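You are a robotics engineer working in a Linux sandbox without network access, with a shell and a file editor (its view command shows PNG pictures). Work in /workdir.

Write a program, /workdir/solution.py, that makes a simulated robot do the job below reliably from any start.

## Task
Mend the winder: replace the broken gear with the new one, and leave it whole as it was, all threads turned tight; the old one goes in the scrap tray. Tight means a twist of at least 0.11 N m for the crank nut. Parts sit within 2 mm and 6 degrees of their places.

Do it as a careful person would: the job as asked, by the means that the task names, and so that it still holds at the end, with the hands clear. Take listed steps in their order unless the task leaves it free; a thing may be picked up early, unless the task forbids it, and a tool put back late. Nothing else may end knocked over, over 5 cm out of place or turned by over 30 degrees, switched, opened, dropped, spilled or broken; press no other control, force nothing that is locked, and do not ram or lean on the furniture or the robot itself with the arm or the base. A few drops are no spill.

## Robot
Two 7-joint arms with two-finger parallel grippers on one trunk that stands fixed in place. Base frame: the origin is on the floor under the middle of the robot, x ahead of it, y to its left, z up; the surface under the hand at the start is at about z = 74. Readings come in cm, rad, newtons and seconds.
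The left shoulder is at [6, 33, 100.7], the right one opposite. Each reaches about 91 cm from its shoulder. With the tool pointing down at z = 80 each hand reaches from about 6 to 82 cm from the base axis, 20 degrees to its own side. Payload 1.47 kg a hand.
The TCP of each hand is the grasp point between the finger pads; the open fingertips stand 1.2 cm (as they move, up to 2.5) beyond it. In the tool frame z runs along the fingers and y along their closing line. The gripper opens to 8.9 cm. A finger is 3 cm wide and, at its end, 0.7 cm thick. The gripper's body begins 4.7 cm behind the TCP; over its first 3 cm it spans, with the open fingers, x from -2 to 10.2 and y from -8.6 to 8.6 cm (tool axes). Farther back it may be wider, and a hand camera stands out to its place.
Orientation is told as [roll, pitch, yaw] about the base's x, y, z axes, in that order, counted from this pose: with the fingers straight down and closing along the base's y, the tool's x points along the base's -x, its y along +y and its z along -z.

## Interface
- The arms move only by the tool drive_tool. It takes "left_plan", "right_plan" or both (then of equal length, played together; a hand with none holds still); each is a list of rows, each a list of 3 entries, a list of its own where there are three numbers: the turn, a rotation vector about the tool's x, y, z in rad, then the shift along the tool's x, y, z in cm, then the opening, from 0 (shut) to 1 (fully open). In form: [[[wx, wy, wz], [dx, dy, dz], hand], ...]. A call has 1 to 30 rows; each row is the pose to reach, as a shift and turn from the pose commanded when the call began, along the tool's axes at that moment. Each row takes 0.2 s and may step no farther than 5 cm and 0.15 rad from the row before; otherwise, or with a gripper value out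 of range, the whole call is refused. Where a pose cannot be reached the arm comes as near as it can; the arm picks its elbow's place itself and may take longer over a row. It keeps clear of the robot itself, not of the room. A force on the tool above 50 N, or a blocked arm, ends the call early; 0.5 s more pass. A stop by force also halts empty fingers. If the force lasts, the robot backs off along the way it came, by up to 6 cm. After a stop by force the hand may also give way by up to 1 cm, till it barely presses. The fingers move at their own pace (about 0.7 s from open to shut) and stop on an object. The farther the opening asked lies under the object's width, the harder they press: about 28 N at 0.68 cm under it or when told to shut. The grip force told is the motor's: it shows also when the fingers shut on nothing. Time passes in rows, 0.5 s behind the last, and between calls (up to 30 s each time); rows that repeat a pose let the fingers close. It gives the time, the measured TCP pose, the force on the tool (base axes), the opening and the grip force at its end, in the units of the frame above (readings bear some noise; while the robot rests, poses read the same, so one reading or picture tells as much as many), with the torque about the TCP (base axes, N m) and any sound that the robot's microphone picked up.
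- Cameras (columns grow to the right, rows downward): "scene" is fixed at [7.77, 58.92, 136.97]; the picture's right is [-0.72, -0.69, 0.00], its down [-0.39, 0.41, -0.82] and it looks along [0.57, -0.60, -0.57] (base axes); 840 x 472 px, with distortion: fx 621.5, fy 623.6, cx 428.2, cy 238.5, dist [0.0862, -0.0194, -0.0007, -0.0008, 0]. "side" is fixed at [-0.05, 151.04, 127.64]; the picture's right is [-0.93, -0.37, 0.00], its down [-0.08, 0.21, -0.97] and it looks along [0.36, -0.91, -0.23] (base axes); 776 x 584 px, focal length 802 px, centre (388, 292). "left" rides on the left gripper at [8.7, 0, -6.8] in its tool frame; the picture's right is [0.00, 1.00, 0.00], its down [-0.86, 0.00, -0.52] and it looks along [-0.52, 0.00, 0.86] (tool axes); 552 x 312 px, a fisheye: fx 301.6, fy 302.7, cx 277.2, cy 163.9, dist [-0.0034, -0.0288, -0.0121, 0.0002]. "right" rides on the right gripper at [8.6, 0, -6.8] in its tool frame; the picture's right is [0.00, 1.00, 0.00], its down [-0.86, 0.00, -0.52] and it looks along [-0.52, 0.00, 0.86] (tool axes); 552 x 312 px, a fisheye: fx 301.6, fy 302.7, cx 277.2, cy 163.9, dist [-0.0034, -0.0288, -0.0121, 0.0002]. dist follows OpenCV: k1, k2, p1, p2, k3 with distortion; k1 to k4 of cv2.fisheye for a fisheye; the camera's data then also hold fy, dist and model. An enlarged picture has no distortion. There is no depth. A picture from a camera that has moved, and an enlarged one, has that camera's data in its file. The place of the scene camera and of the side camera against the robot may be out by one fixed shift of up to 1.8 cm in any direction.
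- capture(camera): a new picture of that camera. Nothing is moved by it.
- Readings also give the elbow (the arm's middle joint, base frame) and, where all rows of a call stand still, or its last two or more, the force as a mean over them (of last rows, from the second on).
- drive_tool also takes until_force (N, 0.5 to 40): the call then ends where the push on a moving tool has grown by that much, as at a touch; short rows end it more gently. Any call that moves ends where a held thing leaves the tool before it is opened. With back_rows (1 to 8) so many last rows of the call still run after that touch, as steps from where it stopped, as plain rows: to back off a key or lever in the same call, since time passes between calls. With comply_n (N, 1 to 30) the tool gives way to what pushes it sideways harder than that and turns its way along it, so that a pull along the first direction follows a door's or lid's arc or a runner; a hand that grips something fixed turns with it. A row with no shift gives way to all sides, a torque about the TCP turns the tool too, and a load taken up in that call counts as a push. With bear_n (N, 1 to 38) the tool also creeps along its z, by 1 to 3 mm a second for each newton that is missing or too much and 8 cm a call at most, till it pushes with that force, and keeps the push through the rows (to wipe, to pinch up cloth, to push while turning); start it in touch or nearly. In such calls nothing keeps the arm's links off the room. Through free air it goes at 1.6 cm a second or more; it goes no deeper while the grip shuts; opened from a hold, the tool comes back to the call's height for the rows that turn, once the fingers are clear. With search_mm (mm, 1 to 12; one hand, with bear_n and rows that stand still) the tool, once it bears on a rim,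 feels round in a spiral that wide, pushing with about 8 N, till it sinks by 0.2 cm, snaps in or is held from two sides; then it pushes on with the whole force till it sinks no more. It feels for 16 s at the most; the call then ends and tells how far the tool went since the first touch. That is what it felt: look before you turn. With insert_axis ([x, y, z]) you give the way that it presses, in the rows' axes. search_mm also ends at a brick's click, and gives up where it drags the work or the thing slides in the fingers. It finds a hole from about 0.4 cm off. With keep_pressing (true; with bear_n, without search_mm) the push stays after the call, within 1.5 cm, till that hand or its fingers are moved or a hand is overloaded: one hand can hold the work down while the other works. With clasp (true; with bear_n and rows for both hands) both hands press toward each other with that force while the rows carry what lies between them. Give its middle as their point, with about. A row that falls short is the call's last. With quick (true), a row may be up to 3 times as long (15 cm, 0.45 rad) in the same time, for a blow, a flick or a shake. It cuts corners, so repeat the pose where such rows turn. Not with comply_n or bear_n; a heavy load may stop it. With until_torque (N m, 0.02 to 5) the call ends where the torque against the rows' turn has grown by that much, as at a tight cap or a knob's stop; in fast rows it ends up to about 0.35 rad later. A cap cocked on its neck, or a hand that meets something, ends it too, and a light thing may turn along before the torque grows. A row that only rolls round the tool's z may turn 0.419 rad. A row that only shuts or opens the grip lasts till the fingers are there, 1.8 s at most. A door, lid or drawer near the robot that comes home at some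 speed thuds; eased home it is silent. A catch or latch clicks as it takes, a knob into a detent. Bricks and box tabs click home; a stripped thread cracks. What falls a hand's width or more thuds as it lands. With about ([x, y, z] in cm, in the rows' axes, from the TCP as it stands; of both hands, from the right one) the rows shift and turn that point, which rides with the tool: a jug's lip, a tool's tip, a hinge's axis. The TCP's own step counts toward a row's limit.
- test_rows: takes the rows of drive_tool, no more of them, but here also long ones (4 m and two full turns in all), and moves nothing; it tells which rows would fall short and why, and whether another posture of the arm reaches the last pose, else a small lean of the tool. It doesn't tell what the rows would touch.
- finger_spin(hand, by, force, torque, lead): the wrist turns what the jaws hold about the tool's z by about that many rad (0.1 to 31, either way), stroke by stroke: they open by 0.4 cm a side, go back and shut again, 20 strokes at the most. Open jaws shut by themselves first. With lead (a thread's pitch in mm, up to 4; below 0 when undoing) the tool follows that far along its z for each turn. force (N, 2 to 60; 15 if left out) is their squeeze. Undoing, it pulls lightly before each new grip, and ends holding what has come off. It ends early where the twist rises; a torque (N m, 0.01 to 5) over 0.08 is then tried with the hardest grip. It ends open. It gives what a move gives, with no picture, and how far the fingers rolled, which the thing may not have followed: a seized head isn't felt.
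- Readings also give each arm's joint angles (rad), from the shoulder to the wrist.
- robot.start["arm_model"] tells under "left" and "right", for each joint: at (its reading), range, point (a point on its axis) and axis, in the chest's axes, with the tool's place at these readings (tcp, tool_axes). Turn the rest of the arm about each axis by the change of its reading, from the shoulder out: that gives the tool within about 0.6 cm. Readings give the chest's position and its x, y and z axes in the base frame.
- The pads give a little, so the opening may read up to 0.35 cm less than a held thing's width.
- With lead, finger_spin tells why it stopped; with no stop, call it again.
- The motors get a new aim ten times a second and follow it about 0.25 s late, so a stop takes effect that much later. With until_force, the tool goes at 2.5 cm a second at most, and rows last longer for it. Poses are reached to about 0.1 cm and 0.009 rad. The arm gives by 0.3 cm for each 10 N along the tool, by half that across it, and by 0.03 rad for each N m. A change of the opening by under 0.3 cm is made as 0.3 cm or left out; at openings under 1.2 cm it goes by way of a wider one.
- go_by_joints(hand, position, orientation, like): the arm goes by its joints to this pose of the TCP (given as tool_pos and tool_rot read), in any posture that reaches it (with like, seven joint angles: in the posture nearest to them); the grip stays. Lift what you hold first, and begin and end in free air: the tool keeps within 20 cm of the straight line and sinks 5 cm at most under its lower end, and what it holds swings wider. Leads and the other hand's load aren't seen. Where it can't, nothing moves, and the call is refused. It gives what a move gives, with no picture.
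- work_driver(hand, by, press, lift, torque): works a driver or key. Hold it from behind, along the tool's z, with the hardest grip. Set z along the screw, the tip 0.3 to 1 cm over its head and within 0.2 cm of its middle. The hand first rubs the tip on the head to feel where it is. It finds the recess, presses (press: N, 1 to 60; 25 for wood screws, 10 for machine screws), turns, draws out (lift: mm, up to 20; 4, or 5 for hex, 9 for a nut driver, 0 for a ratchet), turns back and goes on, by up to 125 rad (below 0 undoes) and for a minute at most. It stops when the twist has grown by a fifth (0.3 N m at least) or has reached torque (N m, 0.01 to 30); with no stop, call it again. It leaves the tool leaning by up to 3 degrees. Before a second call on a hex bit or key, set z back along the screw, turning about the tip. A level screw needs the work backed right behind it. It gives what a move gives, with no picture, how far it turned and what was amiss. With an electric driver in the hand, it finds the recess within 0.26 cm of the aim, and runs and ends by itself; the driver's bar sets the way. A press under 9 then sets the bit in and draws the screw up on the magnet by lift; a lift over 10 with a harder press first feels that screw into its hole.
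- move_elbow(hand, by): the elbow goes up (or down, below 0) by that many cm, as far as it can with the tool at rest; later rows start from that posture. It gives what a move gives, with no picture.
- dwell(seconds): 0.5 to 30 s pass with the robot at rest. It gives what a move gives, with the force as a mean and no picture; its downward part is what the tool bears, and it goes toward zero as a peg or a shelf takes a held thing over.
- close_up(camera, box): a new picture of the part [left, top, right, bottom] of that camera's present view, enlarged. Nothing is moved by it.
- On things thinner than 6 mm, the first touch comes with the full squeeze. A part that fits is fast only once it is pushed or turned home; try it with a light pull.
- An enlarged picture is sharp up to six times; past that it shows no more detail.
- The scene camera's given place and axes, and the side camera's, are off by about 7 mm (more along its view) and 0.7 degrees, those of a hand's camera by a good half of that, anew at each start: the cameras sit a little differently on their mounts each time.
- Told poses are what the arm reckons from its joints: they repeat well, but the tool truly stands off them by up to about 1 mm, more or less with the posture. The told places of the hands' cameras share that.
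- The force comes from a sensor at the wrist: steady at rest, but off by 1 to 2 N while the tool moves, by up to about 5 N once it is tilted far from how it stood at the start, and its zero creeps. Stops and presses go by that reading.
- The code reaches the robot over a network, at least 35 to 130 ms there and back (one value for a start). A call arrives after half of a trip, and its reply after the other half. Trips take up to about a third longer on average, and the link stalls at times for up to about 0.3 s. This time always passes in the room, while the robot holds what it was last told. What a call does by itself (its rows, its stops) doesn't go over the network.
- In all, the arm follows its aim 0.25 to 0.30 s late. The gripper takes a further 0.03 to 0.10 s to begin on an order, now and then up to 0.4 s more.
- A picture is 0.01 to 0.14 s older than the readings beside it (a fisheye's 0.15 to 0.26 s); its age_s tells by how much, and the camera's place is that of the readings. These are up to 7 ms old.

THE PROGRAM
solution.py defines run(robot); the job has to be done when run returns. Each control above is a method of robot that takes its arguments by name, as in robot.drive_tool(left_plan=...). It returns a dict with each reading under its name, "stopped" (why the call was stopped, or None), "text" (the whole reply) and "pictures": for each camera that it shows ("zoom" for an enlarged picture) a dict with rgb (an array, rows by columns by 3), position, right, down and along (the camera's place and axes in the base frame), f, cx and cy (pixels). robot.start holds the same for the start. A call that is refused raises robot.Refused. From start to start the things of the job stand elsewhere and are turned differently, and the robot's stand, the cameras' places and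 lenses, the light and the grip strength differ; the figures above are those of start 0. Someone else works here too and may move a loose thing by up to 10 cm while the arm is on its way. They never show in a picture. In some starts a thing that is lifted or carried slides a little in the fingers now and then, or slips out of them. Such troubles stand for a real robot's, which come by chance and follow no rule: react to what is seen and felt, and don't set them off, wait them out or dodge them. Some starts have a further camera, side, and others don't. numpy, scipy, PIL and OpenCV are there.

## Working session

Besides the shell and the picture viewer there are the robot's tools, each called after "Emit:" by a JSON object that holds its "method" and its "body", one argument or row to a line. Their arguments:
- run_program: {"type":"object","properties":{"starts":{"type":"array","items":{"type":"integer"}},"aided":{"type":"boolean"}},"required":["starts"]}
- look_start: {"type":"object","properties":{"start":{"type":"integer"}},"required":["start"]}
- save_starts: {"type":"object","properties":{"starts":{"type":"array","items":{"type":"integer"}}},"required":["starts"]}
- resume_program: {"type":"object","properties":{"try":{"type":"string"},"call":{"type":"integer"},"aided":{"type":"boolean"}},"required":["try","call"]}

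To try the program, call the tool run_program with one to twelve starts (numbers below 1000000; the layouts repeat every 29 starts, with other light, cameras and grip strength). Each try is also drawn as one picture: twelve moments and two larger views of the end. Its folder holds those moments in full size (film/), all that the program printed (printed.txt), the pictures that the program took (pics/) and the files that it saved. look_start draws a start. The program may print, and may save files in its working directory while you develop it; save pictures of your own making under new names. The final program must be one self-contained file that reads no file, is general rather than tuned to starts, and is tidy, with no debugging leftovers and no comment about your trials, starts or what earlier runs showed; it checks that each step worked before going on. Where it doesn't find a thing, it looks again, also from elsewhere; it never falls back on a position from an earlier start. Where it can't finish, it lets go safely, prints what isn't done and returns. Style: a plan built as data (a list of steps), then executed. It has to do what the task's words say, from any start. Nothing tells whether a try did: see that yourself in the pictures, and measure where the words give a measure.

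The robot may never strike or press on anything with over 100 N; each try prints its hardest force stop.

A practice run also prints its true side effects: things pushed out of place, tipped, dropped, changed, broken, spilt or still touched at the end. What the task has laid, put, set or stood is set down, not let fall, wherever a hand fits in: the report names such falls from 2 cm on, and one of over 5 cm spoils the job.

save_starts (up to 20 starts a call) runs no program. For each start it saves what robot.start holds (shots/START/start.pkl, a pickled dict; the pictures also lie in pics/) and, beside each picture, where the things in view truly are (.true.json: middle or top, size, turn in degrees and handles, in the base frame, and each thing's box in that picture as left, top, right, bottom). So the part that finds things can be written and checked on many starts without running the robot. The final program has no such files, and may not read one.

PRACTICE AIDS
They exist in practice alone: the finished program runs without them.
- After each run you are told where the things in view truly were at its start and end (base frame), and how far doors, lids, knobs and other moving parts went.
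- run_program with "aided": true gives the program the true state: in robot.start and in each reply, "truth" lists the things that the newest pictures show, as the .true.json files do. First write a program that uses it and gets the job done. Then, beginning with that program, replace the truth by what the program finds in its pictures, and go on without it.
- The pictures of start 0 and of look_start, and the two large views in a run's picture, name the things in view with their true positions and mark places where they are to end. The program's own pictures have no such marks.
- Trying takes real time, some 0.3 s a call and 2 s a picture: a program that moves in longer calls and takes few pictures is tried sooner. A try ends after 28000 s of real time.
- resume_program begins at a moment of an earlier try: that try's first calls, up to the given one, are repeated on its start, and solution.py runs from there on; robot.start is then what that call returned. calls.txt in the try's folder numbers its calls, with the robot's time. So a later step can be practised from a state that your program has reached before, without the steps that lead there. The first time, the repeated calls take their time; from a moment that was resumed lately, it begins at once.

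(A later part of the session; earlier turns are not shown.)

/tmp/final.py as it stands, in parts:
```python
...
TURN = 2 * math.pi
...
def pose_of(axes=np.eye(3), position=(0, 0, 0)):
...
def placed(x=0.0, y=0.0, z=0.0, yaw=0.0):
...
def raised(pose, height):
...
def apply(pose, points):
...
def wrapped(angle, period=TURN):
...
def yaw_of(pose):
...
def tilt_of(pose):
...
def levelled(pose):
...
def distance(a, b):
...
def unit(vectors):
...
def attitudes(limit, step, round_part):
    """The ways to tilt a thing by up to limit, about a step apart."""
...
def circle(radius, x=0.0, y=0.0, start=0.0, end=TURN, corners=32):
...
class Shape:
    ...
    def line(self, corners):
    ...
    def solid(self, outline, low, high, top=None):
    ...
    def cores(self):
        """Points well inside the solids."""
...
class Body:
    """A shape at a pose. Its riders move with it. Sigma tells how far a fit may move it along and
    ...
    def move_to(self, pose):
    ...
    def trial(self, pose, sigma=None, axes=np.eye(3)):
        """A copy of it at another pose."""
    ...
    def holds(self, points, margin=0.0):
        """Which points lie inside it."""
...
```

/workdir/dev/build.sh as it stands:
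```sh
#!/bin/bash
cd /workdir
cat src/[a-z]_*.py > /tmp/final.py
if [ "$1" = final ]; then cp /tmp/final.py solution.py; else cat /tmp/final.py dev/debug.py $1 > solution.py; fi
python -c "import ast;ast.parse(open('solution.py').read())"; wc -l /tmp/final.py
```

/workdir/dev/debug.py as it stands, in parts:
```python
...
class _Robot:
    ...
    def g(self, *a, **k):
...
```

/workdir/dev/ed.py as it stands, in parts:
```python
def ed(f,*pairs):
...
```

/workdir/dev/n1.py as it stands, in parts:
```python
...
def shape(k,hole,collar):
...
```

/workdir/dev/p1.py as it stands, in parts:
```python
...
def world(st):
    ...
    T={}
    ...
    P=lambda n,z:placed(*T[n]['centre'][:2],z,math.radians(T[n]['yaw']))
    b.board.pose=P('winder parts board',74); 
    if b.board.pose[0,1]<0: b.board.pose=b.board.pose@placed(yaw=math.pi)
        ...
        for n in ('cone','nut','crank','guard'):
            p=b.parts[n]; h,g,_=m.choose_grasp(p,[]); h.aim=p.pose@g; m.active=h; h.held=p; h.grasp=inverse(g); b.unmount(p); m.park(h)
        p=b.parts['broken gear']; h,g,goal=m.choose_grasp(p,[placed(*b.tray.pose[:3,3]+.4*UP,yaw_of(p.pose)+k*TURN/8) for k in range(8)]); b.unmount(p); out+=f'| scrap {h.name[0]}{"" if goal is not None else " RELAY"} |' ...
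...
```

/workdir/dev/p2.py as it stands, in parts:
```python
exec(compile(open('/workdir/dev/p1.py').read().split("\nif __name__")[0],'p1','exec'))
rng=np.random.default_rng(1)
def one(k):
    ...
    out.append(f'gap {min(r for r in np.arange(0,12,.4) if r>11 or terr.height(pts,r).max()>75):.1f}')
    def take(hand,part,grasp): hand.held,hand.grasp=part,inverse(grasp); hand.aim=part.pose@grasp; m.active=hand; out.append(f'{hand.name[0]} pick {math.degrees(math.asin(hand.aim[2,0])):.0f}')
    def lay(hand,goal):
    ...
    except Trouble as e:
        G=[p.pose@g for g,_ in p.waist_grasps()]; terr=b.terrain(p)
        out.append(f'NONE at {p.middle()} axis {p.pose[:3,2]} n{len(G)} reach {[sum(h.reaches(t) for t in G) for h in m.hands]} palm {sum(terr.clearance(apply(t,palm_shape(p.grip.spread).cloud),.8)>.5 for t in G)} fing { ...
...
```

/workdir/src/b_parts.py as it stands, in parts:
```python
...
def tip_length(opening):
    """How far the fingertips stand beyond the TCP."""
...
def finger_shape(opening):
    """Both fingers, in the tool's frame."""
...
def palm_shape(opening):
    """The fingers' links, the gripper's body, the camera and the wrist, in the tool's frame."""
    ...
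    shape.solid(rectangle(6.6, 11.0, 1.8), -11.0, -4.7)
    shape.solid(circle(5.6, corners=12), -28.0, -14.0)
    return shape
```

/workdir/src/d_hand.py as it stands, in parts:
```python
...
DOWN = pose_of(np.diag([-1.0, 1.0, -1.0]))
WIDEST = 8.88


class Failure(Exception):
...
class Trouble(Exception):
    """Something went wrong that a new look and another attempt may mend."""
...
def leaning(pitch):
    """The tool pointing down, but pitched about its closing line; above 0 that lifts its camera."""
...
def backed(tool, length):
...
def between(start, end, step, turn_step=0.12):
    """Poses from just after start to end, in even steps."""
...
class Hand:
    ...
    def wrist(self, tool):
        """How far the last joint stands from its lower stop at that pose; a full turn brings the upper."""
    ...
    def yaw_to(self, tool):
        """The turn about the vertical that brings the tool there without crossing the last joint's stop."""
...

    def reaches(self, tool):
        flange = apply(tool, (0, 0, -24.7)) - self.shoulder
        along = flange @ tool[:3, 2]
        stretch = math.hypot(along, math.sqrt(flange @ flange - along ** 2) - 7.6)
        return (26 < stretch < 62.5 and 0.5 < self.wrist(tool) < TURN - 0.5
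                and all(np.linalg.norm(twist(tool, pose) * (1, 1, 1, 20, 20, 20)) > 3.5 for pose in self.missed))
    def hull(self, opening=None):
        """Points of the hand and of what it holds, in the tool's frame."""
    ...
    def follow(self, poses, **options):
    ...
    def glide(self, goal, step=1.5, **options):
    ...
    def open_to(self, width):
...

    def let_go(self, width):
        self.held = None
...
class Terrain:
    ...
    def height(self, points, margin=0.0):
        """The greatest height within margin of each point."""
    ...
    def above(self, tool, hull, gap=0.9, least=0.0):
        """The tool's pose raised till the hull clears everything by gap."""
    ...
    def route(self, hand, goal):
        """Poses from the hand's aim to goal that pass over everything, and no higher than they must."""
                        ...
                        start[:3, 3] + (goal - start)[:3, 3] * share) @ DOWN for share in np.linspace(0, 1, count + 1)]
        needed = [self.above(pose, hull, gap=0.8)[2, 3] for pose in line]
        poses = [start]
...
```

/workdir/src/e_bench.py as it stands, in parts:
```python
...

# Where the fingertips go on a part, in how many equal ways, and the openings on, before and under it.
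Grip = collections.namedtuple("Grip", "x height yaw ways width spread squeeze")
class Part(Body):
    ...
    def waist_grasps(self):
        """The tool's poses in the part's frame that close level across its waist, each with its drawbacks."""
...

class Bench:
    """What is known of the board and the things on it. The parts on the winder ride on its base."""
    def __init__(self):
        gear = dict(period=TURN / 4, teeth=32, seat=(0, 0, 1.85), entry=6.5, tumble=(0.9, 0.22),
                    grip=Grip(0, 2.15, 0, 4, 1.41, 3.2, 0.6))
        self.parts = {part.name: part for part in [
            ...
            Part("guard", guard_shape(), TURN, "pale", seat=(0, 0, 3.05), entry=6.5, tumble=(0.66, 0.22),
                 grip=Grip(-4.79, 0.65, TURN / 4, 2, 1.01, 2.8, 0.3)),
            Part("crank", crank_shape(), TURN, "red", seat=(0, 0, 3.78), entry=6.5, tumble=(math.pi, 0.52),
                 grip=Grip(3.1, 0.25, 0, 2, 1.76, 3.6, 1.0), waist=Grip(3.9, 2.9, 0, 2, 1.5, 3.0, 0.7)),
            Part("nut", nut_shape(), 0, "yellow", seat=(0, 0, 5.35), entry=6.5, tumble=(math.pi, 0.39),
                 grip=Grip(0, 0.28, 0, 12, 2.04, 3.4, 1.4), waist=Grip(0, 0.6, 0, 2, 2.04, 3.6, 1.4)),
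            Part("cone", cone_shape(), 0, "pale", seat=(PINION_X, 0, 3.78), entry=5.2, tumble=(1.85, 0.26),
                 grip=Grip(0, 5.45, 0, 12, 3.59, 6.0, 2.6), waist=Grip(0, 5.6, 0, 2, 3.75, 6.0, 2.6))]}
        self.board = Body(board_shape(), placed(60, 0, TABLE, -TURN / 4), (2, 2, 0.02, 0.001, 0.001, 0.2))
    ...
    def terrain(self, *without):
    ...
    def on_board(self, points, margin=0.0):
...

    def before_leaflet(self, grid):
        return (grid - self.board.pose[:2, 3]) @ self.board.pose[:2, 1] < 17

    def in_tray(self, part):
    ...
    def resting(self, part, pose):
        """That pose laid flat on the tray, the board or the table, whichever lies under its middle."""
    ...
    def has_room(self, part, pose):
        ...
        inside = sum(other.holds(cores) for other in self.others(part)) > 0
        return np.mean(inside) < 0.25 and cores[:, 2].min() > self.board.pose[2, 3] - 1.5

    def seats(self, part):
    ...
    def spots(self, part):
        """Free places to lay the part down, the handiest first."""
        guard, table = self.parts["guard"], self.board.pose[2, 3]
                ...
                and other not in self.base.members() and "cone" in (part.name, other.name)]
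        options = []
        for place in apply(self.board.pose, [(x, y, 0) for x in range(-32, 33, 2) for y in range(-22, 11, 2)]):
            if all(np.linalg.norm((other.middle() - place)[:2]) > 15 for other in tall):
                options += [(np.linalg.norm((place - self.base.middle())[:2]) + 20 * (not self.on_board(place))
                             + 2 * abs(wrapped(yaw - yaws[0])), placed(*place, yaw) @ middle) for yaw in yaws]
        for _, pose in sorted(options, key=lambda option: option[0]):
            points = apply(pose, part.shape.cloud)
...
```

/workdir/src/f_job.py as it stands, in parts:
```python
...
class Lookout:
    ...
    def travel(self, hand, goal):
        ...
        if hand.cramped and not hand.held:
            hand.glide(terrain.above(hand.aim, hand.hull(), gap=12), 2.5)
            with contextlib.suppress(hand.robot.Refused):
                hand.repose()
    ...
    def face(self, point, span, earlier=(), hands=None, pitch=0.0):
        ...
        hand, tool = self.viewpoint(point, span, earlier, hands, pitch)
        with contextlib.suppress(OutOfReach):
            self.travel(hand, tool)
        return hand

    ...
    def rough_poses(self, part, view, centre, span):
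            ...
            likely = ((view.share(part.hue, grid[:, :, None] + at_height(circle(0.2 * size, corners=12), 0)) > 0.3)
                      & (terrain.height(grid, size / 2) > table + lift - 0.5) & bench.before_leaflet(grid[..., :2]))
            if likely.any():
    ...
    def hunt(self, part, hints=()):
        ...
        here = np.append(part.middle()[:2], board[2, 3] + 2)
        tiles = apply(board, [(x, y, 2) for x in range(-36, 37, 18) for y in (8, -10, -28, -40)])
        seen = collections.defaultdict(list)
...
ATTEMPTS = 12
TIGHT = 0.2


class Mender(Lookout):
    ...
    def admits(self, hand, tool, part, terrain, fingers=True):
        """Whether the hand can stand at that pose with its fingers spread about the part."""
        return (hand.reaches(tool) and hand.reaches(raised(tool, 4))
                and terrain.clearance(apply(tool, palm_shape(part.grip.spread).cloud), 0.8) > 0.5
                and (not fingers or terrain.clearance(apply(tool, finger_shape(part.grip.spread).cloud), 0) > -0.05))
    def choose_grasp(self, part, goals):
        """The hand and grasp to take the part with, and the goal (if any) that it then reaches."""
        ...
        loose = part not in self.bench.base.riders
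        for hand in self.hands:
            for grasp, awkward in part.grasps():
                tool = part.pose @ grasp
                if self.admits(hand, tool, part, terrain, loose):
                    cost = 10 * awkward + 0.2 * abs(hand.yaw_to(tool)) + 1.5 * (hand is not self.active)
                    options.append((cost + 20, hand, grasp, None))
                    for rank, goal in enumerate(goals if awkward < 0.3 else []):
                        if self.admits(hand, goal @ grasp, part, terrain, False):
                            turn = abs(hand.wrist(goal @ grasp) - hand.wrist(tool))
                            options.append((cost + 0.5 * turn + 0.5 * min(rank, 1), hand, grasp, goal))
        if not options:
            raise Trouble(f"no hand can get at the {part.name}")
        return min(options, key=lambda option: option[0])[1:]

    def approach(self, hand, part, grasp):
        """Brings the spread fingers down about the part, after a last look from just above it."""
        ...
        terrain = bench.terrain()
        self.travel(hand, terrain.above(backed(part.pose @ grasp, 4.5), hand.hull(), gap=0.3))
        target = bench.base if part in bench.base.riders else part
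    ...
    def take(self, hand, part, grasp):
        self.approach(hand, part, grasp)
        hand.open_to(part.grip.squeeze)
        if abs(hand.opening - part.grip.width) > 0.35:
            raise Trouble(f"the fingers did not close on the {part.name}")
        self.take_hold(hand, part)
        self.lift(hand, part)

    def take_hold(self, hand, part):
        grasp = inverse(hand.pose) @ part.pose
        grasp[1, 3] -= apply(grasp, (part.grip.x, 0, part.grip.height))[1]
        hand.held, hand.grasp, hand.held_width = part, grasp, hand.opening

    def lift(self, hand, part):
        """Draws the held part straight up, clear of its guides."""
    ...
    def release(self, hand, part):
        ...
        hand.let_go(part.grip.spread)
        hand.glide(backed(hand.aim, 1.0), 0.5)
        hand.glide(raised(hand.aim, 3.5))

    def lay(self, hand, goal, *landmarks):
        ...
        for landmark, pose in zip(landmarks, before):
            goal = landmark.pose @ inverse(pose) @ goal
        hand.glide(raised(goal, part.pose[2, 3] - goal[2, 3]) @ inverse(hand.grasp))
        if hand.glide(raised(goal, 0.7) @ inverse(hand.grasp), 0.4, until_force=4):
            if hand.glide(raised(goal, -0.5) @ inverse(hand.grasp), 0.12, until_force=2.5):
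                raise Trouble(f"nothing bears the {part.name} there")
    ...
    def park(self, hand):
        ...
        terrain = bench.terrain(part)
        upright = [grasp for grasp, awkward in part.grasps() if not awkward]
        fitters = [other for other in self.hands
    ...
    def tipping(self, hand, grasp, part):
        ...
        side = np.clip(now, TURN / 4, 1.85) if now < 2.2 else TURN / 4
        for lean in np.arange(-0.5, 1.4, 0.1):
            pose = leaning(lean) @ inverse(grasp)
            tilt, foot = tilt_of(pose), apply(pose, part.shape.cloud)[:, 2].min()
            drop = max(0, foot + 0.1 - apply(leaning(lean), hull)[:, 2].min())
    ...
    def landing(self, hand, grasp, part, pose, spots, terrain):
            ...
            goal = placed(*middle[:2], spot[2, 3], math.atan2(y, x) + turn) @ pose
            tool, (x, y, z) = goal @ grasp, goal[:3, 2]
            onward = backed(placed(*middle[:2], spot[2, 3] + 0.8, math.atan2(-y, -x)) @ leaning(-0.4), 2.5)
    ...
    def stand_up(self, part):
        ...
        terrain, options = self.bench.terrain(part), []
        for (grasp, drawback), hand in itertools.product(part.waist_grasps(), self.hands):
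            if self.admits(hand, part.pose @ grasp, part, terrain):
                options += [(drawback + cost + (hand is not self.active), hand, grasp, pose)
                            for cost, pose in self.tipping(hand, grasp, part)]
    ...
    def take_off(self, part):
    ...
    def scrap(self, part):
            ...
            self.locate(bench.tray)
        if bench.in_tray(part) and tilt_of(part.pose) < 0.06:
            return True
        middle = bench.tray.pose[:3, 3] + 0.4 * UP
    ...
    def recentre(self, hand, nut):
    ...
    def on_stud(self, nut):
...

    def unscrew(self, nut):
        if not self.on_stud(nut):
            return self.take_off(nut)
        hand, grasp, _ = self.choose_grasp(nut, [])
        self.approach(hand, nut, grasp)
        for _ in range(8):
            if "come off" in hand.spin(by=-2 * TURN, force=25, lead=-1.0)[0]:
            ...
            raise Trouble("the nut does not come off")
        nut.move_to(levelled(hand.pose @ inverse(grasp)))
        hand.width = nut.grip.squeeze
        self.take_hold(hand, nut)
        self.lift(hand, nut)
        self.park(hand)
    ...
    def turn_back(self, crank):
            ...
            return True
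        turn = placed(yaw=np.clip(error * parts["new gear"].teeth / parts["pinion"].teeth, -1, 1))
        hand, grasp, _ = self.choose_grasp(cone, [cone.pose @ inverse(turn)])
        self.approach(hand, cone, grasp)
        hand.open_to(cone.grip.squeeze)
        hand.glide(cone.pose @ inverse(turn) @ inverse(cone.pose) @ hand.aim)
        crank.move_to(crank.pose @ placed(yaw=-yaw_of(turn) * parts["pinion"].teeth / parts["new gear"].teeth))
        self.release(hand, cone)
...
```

```bash
cd /workdir; cp -r src bak/src_028; cat > /tmp/e4.py <<'EOF'
exec(open('/workdir/dev/ed.py').read())
ed('src/b_parts.py',
'''    shape.solid(circle(5.6, corners=12), -28.0, -14.0)
''','''    shape.solid(circle(5.6, corners=12), -23.0, -14.0)
    shape.solid(circle(12.5, corners=16), -23.5, -23.0)
''')
ed('src/d_hand.py',
'''WIDEST = 8.88
''','''WIDEST = 8.88
LONGEST = 63.0
''',
'''    def reaches(self, tool):
        flange = apply(tool, (0, 0, -24.7)) - self.shoulder
        along = flange @ tool[:3, 2]
        stretch = math.hypot(along, math.sqrt(flange @ flange - along ** 2) - 7.6)
        return (26 < stretch < 62.5 and''',
'''    def stretch(self, tool):
        """How far the wrist stands from the shoulder at that pose."""
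        flange = apply(tool, (0, 0, -24.7)) - self.shoulder
        along = flange @ tool[:3, 2]
        return math.hypot(along, math.sqrt(flange @ flange - along ** 2) - 7.6)

    def drawn_in(self, tool):
        """That pose, moved level towards the shoulder if the arm is too short for it."""
        inwards = unit((self.shoulder - tool[:3, 3]) * (1, 1, 0))
        return placed(*inwards * 1.1 * max(0, self.stretch(tool) - LONGEST)) @ tool

    def reaches(self, tool):
        return (26 < self.stretch(tool) < LONGEST and''',
'''        needed = [self.above(pose''','''        line = [hand.drawn_in(pose) for pose in line]
        needed = [self.above(pose''')
s=open('/workdir/src/e_bench.py').read()
a=s.index('# Where the fingertips go'); b=s.index('class Bench:')
s=s[:a]+'''# Where the fingertips go on an upright part, in how many equal ways, and how wide it is there.
Grip = collections.namedtuple("Grip", "x height yaw ways width")
# A place to take a part in any attitude, across its axis or endwise.
Pinch = collections.namedtuple("Pinch", "x height endwise width")
# The tool's pose in a part's frame, the part's width there, and how awkward that hold is.
Grasp = collections.namedtuple("Grasp", "pose width drawback")


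class Part(Body):
    """A thing of the job. It looks the same after a turn by period (0 if round). On the winder its
    foot lies at seat, and it is free of its guides once the foot is above entry. After a fall it may
    be tilted as far as tumble says. The fingers open to spread before they take it."""

    def __init__(self, name, shape, period, hue="any", teeth=0, seat=(0, 0, 0), entry=0.0, tumble=(0, 1),
                 spread=0.0, grip=None, pinches=()):
        super().__init__(shape)
        self.name, self.period, self.hue, self.teeth = name, period, hue, teeth
        self.seat, self.entry = placed(*seat), entry
        self.attitudes = list(attitudes(*tumble, period < TURN))
        self.spread, self.grip, self.pinches = spread, grip, pinches
        self.found = self.sure = False

    @property
    def toppled(self):
        return bool(self.pinches) and tilt_of(self.pose) > 0.9

    def attempt(self, pose, sigma, axes=None):
        """A copy to be fitted from pose; a round part keeps its turn about its own axis."""
        return self.trial(pose, sigma if self.period else (*sigma[:5], 1e-4), pose[:3, :3] if axes is None else axes)

    def grasps(self):
        """The grasps by its grip, straight and pitched about the closing line."""
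        grip = self.grip
        for pitch, way in itertools.product((0, 0.2, -0.2, 0.35, -0.35, 0.5, -0.5), range(grip.ways)):
            tips = placed(grip.x, 0, grip.height + 1.1 * math.tan(abs(pitch)), grip.yaw + way * TURN / grip.ways)
            yield Grasp(backed(tips @ leaning(pitch), tip_length(grip.width)), grip.width, abs(pitch))

    def pinch_grasps(self):
        """The grasps that close level on its pinches, as it lies."""
        (x, y, z), hand = self.pose[:3, 2], (finger_shape(self.spread), palm_shape(self.spread))
        standing = abs(z) > 0.95
        for pinch in (pinch for pinch in self.pinches if not pinch.endwise or abs(z) < 0.35):
            middle = apply(self.pose, (pinch.x, 0, pinch.height))
            yaws = math.atan2(y, x) + pinch.endwise * TURN / 4 + np.arange(0, TURN, TURN / (24 if standing else 2))
            pitches = (-0.5, 0, 0.5) if standing else np.arange(-0.5, 1.0, 0.2)
            for yaw, pitch, aside, depth in itertools.product(yaws, pitches, (0, 0.6, -0.6, 1, -1), (1.0, 0.6, 0.3)):
                tool = placed(*middle, yaw) @ leaning(pitch) @ placed(aside, 0, depth - tip_length(pinch.width))
                pose = inverse(self.pose) @ tool
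                if not any(Body(shape, pose).holds(self.shape.cloud, 0.1).any() for shape in hand):
                    yield Grasp(pose, pinch.width, 2 + pitch ** 2 + 2 * aside ** 2 - 1.5 * depth)


'''+s[b:]
open('/workdir/src/e_bench.py','w').write(s)
ed('src/e_bench.py',
'''grip=Grip(0, 2.15, 0, 4, 1.41, 3.2, 0.6))''','''spread=3.2, grip=Grip(0, 2.15, 0, 4, 1.41))''',
'''grip=Grip(-4.79, 0.65, TURN / 4, 2, 1.01, 2.8, 0.3)),''','''spread=2.8, grip=Grip(-4.79, 0.65, TURN / 4, 2, 1.01)),''',
'''grip=Grip(3.1, 0.25, 0, 2, 1.76, 3.6, 1.0), waist=Grip(3.9, 2.9, 0, 2, 1.5, 3.0, 0.7)),''',
'''spread=3.4, grip=Grip(3.1, 0.25, 0, 2, 1.76), pinches=[Pinch(3.9, 2.9, False, 1.5), Pinch(1.0, 0.6, True, 1.1)]),''',
'''grip=Grip(0, 0.28, 0, 12, 2.04, 3.4, 1.4), waist=Grip(0, 0.6, 0, 2, 2.04, 3.6, 1.4)),''',
'''spread=3.4, grip=Grip(0, 0.28, 0, 12, 2.04), pinches=[Pinch(0, 0.8, False, 2.04), Pinch(0, 0.7, True, 1.4)]),''',
'''grip=Grip(0, 5.45, 0, 12, 3.59, 6.0, 2.6), waist=Grip(0, 5.6, 0, 2, 3.75, 6.0, 2.6))]}''',
'''spread=6.0, grip=Grip(0, 5.45, 0, 12, 3.59), pinches=[Pinch(0, 5.6, False, 3.75)])]}''',
'''    def before_leaflet(self, grid):
        return (grid - self.board.pose[:2, 3]) @ self.board.pose[:2, 1] < 17
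''','''    def on_table(self, points):
        """Which points lie over the stretch of table about the board, in front of the leaflet."""
        x, y = np.moveaxis((points[..., :2] - self.board.pose[:2, 3]) @ self.board.pose[:2, :2], -1, 0)
        return (np.abs(x) < 50) & (y > -36) & (y < 17)
''',
'''        return np.mean(inside) < 0.25 and cores[:, 2].min() > self.board.pose[2, 3] - 1.5
''','''        return np.mean(inside) < 0.25 and cores[:, 2].min() > self.board.pose[2, 3] - 1.5 and self.on_table(pose[:3, 3])
''',
'''        """Free places to lay the part down, the handiest first."""''',
'''        """Free places to lay the part down, first those that are near and not behind anything tall."""''',
'''                options += [(np.linalg.norm((place - self.base.middle())[:2]) + 20 * (not self.on_board(place))
                             + 2 * abs(wrapped(yaw - yaws[0])), placed(*place, yaw) @ middle) for yaw in yaws]
''','''                hurdle = terrain.height(np.linspace(home, place, 20), np.ptp(outline[:, 1]) / 2 + 1).max() - table
                cost = np.linalg.norm((place - self.base.middle())[:2]) + 20 * (not self.on_board(place)) + 3 * max(hurdle, 8)
                options += [(cost + 2 * abs(wrapped(yaw - yaws[0])), placed(*place, yaw) @ middle) for yaw in yaws]
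''',
'''        options = []
        for place''','''        home, options = part.trial(self.base.pose @ part.seat).middle(), []
        for place''')
s=open('/workdir/src/f_job.py').read()
s=s.replace('bench.before_leaflet(grid[..., :2])','bench.on_table(grid)').replace('before_leaflet','on_table').replace('.grip.spread','.spread')
open('/workdir/src/f_job.py','w').write(s)
ed('src/f_job.py',
'''for y in (8, -10, -28, -40)])''','''for y in (8, -10, -28)])''',
'''            hand.glide(terrain.above(hand.aim, hand.hull(), gap=12), 2.5)
''','''            hand.follow(terrain.route(hand, hand.drawn_in(terrain.above(hand.aim, hand.hull(), gap=12))))
''',
'''        for hand in self.hands:
            for grasp, awkward in part.grasps():
                tool = part.pose @ grasp
                if self.admits(hand, tool, part, terrain, loose):
                    cost = 10 * awkward + 0.2 * abs(hand.yaw_to(tool)) + 1.5 * (hand is not self.active)
                    options.append((cost + 20, hand, grasp, None))
                    for rank, goal in enumerate(goals if awkward < 0.3 else []):
                        if self.admits(hand, goal @ grasp, part, terrain, False):
                            turn = abs(hand.wrist(goal @ grasp) - hand.wrist(tool))
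                            options.append((cost + 0.5 * turn + 0.5 * min(rank, 1), hand, grasp, goal))
        if not options:
            raise Trouble(f"no hand can get at the {part.name}")
        return min(options, key=lambda option: option[0])[1:]
''','''        for grasps in (part.grasps(), part.pinch_grasps()):
            for grasp, hand in itertools.product(grasps, self.hands):
                tool = part.pose @ grasp.pose
                if self.admits(hand, tool, part, terrain, loose):
                    cost = 10 * grasp.drawback + 0.2 * abs(hand.yaw_to(tool)) + 1.5 * (hand is not self.active)
                    options.append((cost + 20, hand, grasp, None))
                    for rank, goal in enumerate(goals if grasp.drawback < 0.3 else []):
                        if self.admits(hand, goal @ grasp.pose, part, terrain, False):
                            turn = abs(hand.wrist(goal @ grasp.pose) - hand.wrist(tool))
                            options.append((cost + 0.5 * turn + 0.5 * min(rank, 1), hand, grasp, goal))
            if options:
                return min(options, key=lambda option: option[0])[1:]
        raise Trouble(f"no hand can get at the {part.name}")
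''',
'''backed(part.pose @ grasp, 4.5)''','''backed(part.pose @ grasp.pose, 4.5)''',
'''        tool = part.pose @ grasp
        hand.glide(backed(tool, 3.5))''','''        tool = part.pose @ grasp.pose
        hand.glide(backed(tool, 3.5))''',
'''        hand.open_to(part.grip.squeeze)
        if abs(hand.opening - part.grip.width) > 0.35:
            raise Trouble(f"the fingers did not close on the {part.name}")
        self.take_hold(hand, part)
        self.lift(hand, part)

    def take_hold(self, hand, part):
        grasp = inverse(hand.pose) @ part.pose
        grasp[1, 3] -= apply(grasp, (part.grip.x, 0, part.grip.height))[1]
        hand.held, hand.grasp, hand.held_width = part, grasp, hand.opening
''','''        hand.open_to(grasp.width - SQUEEZE)
        if abs(hand.opening - grasp.width) > 0.35:
            raise Trouble(f"the fingers did not close on the {part.name}")
        hand.hold(part, inverse(grasp.pose))
        self.lift(hand, part)
''',
'''        hand.glide(backed(hand.aim, 1.0), 0.5)
        hand.glide(raised(hand.aim, 3.5))
''','''        with contextlib.suppress(OutOfReach):
            hand.follow(between(hand.aim, backed(hand.aim, 1.0), 0.5) + [raised(backed(hand.aim, 1.0), z) for z in (1, 2, 3.5)])
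''',
'''            goal = landmark.pose @ inverse(pose) @ goal
''','''            goal = landmark.pose @ inverse(pose) @ goal
        if not self.admits(hand, goal @ inverse(hand.grasp), part, terrain, False):
            goal = pose_of(part.pose[:3, :3], goal[:3, 3])
''',
'''[grasp for grasp, awkward in part.grasps() if not awkward]''','''[grasp.pose for grasp in part.grasps() if not grasp.drawback]''',
'''            pose = leaning(lean) @ inverse(grasp)
''','''            pose = leaning(lean) @ inverse(grasp.pose)
''',
'''np.arange(-0.5, 1.4, 0.1)''','''np.arange(-0.5, 1.25, 0.1)''',
'''tool, (x, y, z) = goal @ grasp, goal''','''tool, (x, y, z) = goal @ grasp.pose, goal''',
'''        for (grasp, drawback), hand in itertools.product(part.waist_grasps(), self.hands):
            if self.admits(hand, part.pose @ grasp, part, terrain):
                options += [(drawback + cost''','''        for grasp, hand in itertools.product(part.pinch_grasps(), self.hands):
            if self.admits(hand, part.pose @ grasp.pose, part, terrain):
                options += [(grasp.drawback + cost''',
'''        if bench.in_tray(part) and tilt_of(part.pose) < 0.06:
''','''        if bench.in_tray(part) and tilt_of(part.pose) < 0.06 and distance(part.pose, bench.resting(part, part.pose)) < 0.5:
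''',
'''    def unscrew(self, nut):
        if not self.on_stud(nut):
            return self.take_off(nut)
        hand, grasp, _ = self.choose_grasp(nut, [])
        self.approach(hand, nut, grasp)
        for _''','''    def straddle(self, nut):
        """Brings a hand's spread fingers about the nut on its stud; gives that hand."""
        hand, grasp, _ = self.choose_grasp(nut, [])
        self.approach(hand, nut, grasp)
        self.recentre(hand, nut)
        return hand

    def unscrew(self, nut):
        if not self.on_stud(nut):
            return self.take_off(nut)
        hand = self.straddle(nut)
        grasp = inverse(hand.pose) @ nut.pose
        for _''',
'''        nut.move_to(levelled(hand.pose @ inverse(grasp)))
        hand.width = nut.grip.squeeze
        self.take_hold(hand, nut)
''','''        hand.width = nut.grip.width - SQUEEZE
        hand.hold(nut, grasp)
''',
'''            hand, grasp, _ = self.choose_grasp(nut, [])
            self.approach(hand, nut, grasp)
        else:''','''            hand = self.straddle(nut)
        else:''',
'''        turn = placed(yaw=np.clip(error * parts["new gear"].teeth / parts["pinion"].teeth, -1, 1))
''','''        ratio = parts["new gear"].teeth / parts["pinion"].teeth
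        turn = placed(yaw=np.clip(error * ratio + math.copysign(SLACK, error), -1, 1))
''',
'''        hand.open_to(cone.grip.squeeze)''','''        hand.open_to(grasp.width - SQUEEZE)''',
'''placed(yaw=-yaw_of(turn) * parts["pinion"].teeth / parts["new gear"].teeth))''','''placed(yaw=-yaw_of(turn) / ratio))''',
'''hand.let_go(max(hand.width, part.spread if part.grip else 0))
            hand.glide(self.bench.terrain().above(hand.aim, hand.hull(), least=0 if part.found else 6), 1.0)''',
'''hand.let_go(max(hand.width, part.spread))
            hand.glide(hand.drawn_in(self.bench.terrain().above(hand.aim, hand.hull(), least=0 if part.found else 6)), 1.0)''',
'''TIGHT = 0.2
''','''SQUEEZE = 0.75  # cm that the opening is asked under a part's width
TIGHT = 0.2  # N m
SLACK = 0.08  # rad that the cone turns before the crank follows
''')
ed('src/d_hand.py',
'''    def let_go(self, width):''','''    def hold(self, part, grasp):
        """Notes that the part now lies in the fingers, at grasp in the tool's frame."""
        self.held, self.grasp, self.held_width = part, grasp, self.opening
        part.move_to(self.pose @ grasp)

    def let_go(self, width):''')
s=open('/workdir/dev/p2.py').read()
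s=s.replace('inverse(grasp); hand.aim=part.pose@grasp','inverse(grasp.pose); hand.aim=part.pose@grasp.pose').replace("p.pose@g for g,_ in p.waist_grasps()","p.pose@g.pose for g in p.pinch_grasps()").replace('.grip.spread','.spread').replace("pick {math","pick w{grasp.width} {math")
open('/workdir/dev/p2.py','w').write(s)
s=open('/workdir/dev/p1.py').read()
s=s.replace('p.pose@g;','p.pose@g.pose;').replace('inverse(g)','inverse(g.pose)').replace('g@DOWN','g.pose@DOWN').replace("    b.board.pose=P('winder parts board',74); ","    T.setdefault('winder parts board',dict(centre=[69,10,74],yaw=-90)); b.board.pose=P('winder parts board',74); ")
open('/workdir/dev/p1.py','w').write(s)
EOF
python /tmp/e4.py; dev/build.sh; grep -n "waist\|squeeze\|take_hold" src/*; python dev/p1.py 2>&1 | cut -c1-170; time python dev/p2.py 0 100 f
```

```text
1762 /tmp/final.py
 0 cone lT22 nut lB11 crank lB11 guard lB20 | scrap l | new g l11 guard l0 crank l0 nut l0 cone l0 1s
 1 cone lT23 nut lB11 crank lB11 guard lB23 | scrap l | new g r0 RELAY guard l0 crank l0 nut l0 cone l0 1s
 2 cone lT16 nut lB12 crank lB18 guard lB21 | scrap l | new g r0* guard l0 crank l0 nut l0 cone l0 1s
 3 cone lB13 nut lB10 crank lB11 guard lT20 | scrap l | new g r0 guard r0 crank r0 nut l0 cone l0* 1s
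 4 cone lT24 nut lB12 crank lB19 guard lT19 | scrap r | new g r0 guard l0 crank l0 nut l0 cone l0 1s
 5 cone lB14 nut lB10 crank lB16 guard lT17 | scrap r | new g r0* guard r0 crank l0 nut l0* cone l0 1s
 6 cone lB12 nut lB11 crank lB11 guard lT20 | scrap l | new g r0 guard r0 crank r0 nut l0 cone l0* 1s
 7 cone lT22 nut lB11 crank lT20 guard lB19 | scrap l | new g r0* guard l0 crank l0 nut l0* cone l0 2s
 8 cone lT19 nut lB12 crank lB12 guard lB20 | scrap l | new g r11* guard l0 crank l0 nut l0 cone l0 1s
 9 cone lT15 nut lB10 crank lB11 guard lB20 | scrap l | new g r0 guard l0 crank l0 nut l0 cone l0 1s
10 cone lB13 nut lB10 crank lB12 guard lT19 | scrap l | new g r0 RELAY guard l0 crank l0 nut l0 cone l0 1s
11 cone lT18 nut lB11 crank lB18 guard lB23 | scrap l | new g r11* guard l0 crank l0 nut l0 cone l0 1s
12 cone lT22 nut lB10 crank lB12 guard lB18 | scrap l | new g r0* guard l0 crank l0 nut l0 cone l0 1s
13 cone lT20 nut lT23 crank lT16 guard lB20 | scrap r | new g r11 guard l0 crank l0 nut l0 cone l0 2s
14 cone lB43 nut lB11 crank lB10 guard lB19 | scrap l | new g l11* guard l0 crank l0 nut l0 cone l0 1s
15 cone lT20 nut lB10 crank lT25 guard lB23 | scrap r | new g r0* guard l0 crank l0 nut l0 cone l0 1s
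16 cone lB14 nut lB12 crank lB11 guard lB23 | scrap l | new g l11* guard l0 crank l0 nut l0 cone l0 1s
17 cone lT17 nut lB11 crank lB13 guard lB19 | scrap l | new g r11 RELAY guard l0 crank l11 nut l0 cone l0 1s
18 cone lT21 nut lB12 crank lB13 guard lB21 | scrap l | new g r0* guard l0 crank l0 nut l0 cone l0 1s
19 cone lT17 nut lB11 crank lB11 guard lB20 | scrap l | new g r0 guard l0 crank l0 nut l0 cone l0 1s
20 cone lT18 nut lB16 crank lB37 guard lB20 | scrap l | new g r11* guard l0 crank l0 nut l0 cone l0 1s
21 cone lB41 nut lB11 crank lB12 guard lB20 | scrap l | new g r0 RELAY guard l0 crank l0 nut l0 cone l0 1s
22 cone lT20 nut lB12 crank lT27 guard lB20 | scrap l | new g r0* guard l0 crank l0 nut l0 cone l0 1s
23 cone lB12 nut lB11 crank lB12 guard lT21 | scrap l | new g l11* guard l0 crank l0 nut l0 cone l0 1s
24 cone lT18 nut lB11 crank lB11 guard lB21 | scrap l | new g r0* guard l0 crank l0 nut l0 cone l0 1s
25 cone lB13 nut lB11 crank lB19 guard lT16 | scrap r | new g r0 guard r0 crank l0 nut l0 cone l0 1s
26 cone lB34 nut lB11 crank lB12 guard lB20 | scrap l | new g r11 guard l0 crank l0 nut l0 cone l0 1s
27 cone lB13 nut lB12 crank lB10 guard lT23 | scrap l | new g r20 RELAY guard l0 crank l11 nut l0 cone l0* 1s
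28 cone lT18 nut lB10 crank lB36 guard lB20 | scrap l | new g r0* guard l0 crank l0 nut l0* cone l0 1s
13 nut gap 4.4 NONE at [78.59 16.6  75.5 ] axis [-0. -0. -1.] n1080 reach [225, 0] palm 187 fing 346 adm [0, 0] FAIL 2s
7 nut gap 2.0 NONE at [74.05 18.91 75.08] axis [-0.13  0.99  0.  ] n480 reach [213, 0] palm 0 fing 103 adm [0, 0] FAIL 1s
14 nut gap 1.6 NONE at [73.82 30.95 74.7 ] axis [-0. -0. -1.] n1080 reach [645, 0] palm 64 fing 46 adm [0, 0] FAIL 3s
0 nut gap 0.8 NONE at [51.57 17.77 75.88] axis [ 0.48 -0.88  0.  ] n480 reach [480, 231] palm 153 fing 0 adm [0, 0] FAIL 2s
12 nut gap 1.2 NONE at [74.18 14.04 75.08] axis [ 0.44 -0.9   0.  ] n480 reach [240, 32] palm 10 fing 13 adm [0, 0] FAIL 2s
10 crank gap 0.8 NONE at [64.04  8.57 76.21] axis [-0.69  0.73 -0.03] n286 reach [201, 116] palm 156 fing 0 adm [0, 0] FAIL 2s
real	1m49.277s
user	3m33.967s
sys	0m0.774s
```

```bash
cd /workdir; sed -i 's/+ 20 \* (not self.on_board(place))/+ 12 * (not self.on_board(place))/' src/e_bench.py; cp dev/drop.py /tmp/x.py; echo '_DROP.update(p=0.36, left=4)' >> /tmp/x.py; dev/build.sh /tmp/x.py; python dev/p1.py 2>&1 | cut -c1-50 | awk '{printf "%s %s %s %s %s | ", $1,$3,$5,$7,$9}'
```

```text
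1762 /tmp/final.py
0 lT22 lB11 lB11 lB20 | 1 lT23 lB11 lB11 lB23 | 2 lT16 lB12 lB18 lB21 | 3 lB13 lB10 lB11 lT20 | 4 lT24 lB12 lB19 lT19 | 5 lT16 lB10 lB16 lB23 | 6 lB12 lB11 lB11 lT20 | 7 lT22 lB11 lT20 lB19 | 8 lT19 lB12 lB12 lB20 | 9 lT15 lB10 lB11 lB20 | 10 lB13 lB10 lB12 lT19 | 11 lT18 lB11 lB18 lB23 | 12 lT22 lB10 lB12 lB18 | 13 lT20 lT23 lT16 lB20 | 14 lT22 lB11 lB11 lB19 | 15 lT20 lB10 lT25 lB23 | 16 lB14 lB12 lB11 lB23 | 17 lT17 lB11 lB13 lB19 | 18 lT21 lB12 lB13 lB21 | 19 lT17 lB11 lB11 lB20 | 20 lT18 lB16 lB37 lB20 | 21 lT19 lB11 lB11 lB20 | 22 lT20 lB12 lT27 lB20 | 23 lB12 lB11 lB12 lT21 | 24 lT18 lB11 lB11 lB21 | 25 lT14 lB11 lB11 lB22 | 26 lT19 lB11 lB18 lB23 | 27 lB13 lB12 lB10 lT23 | 28 lT18 lB10 lB36 lB20 | 
```

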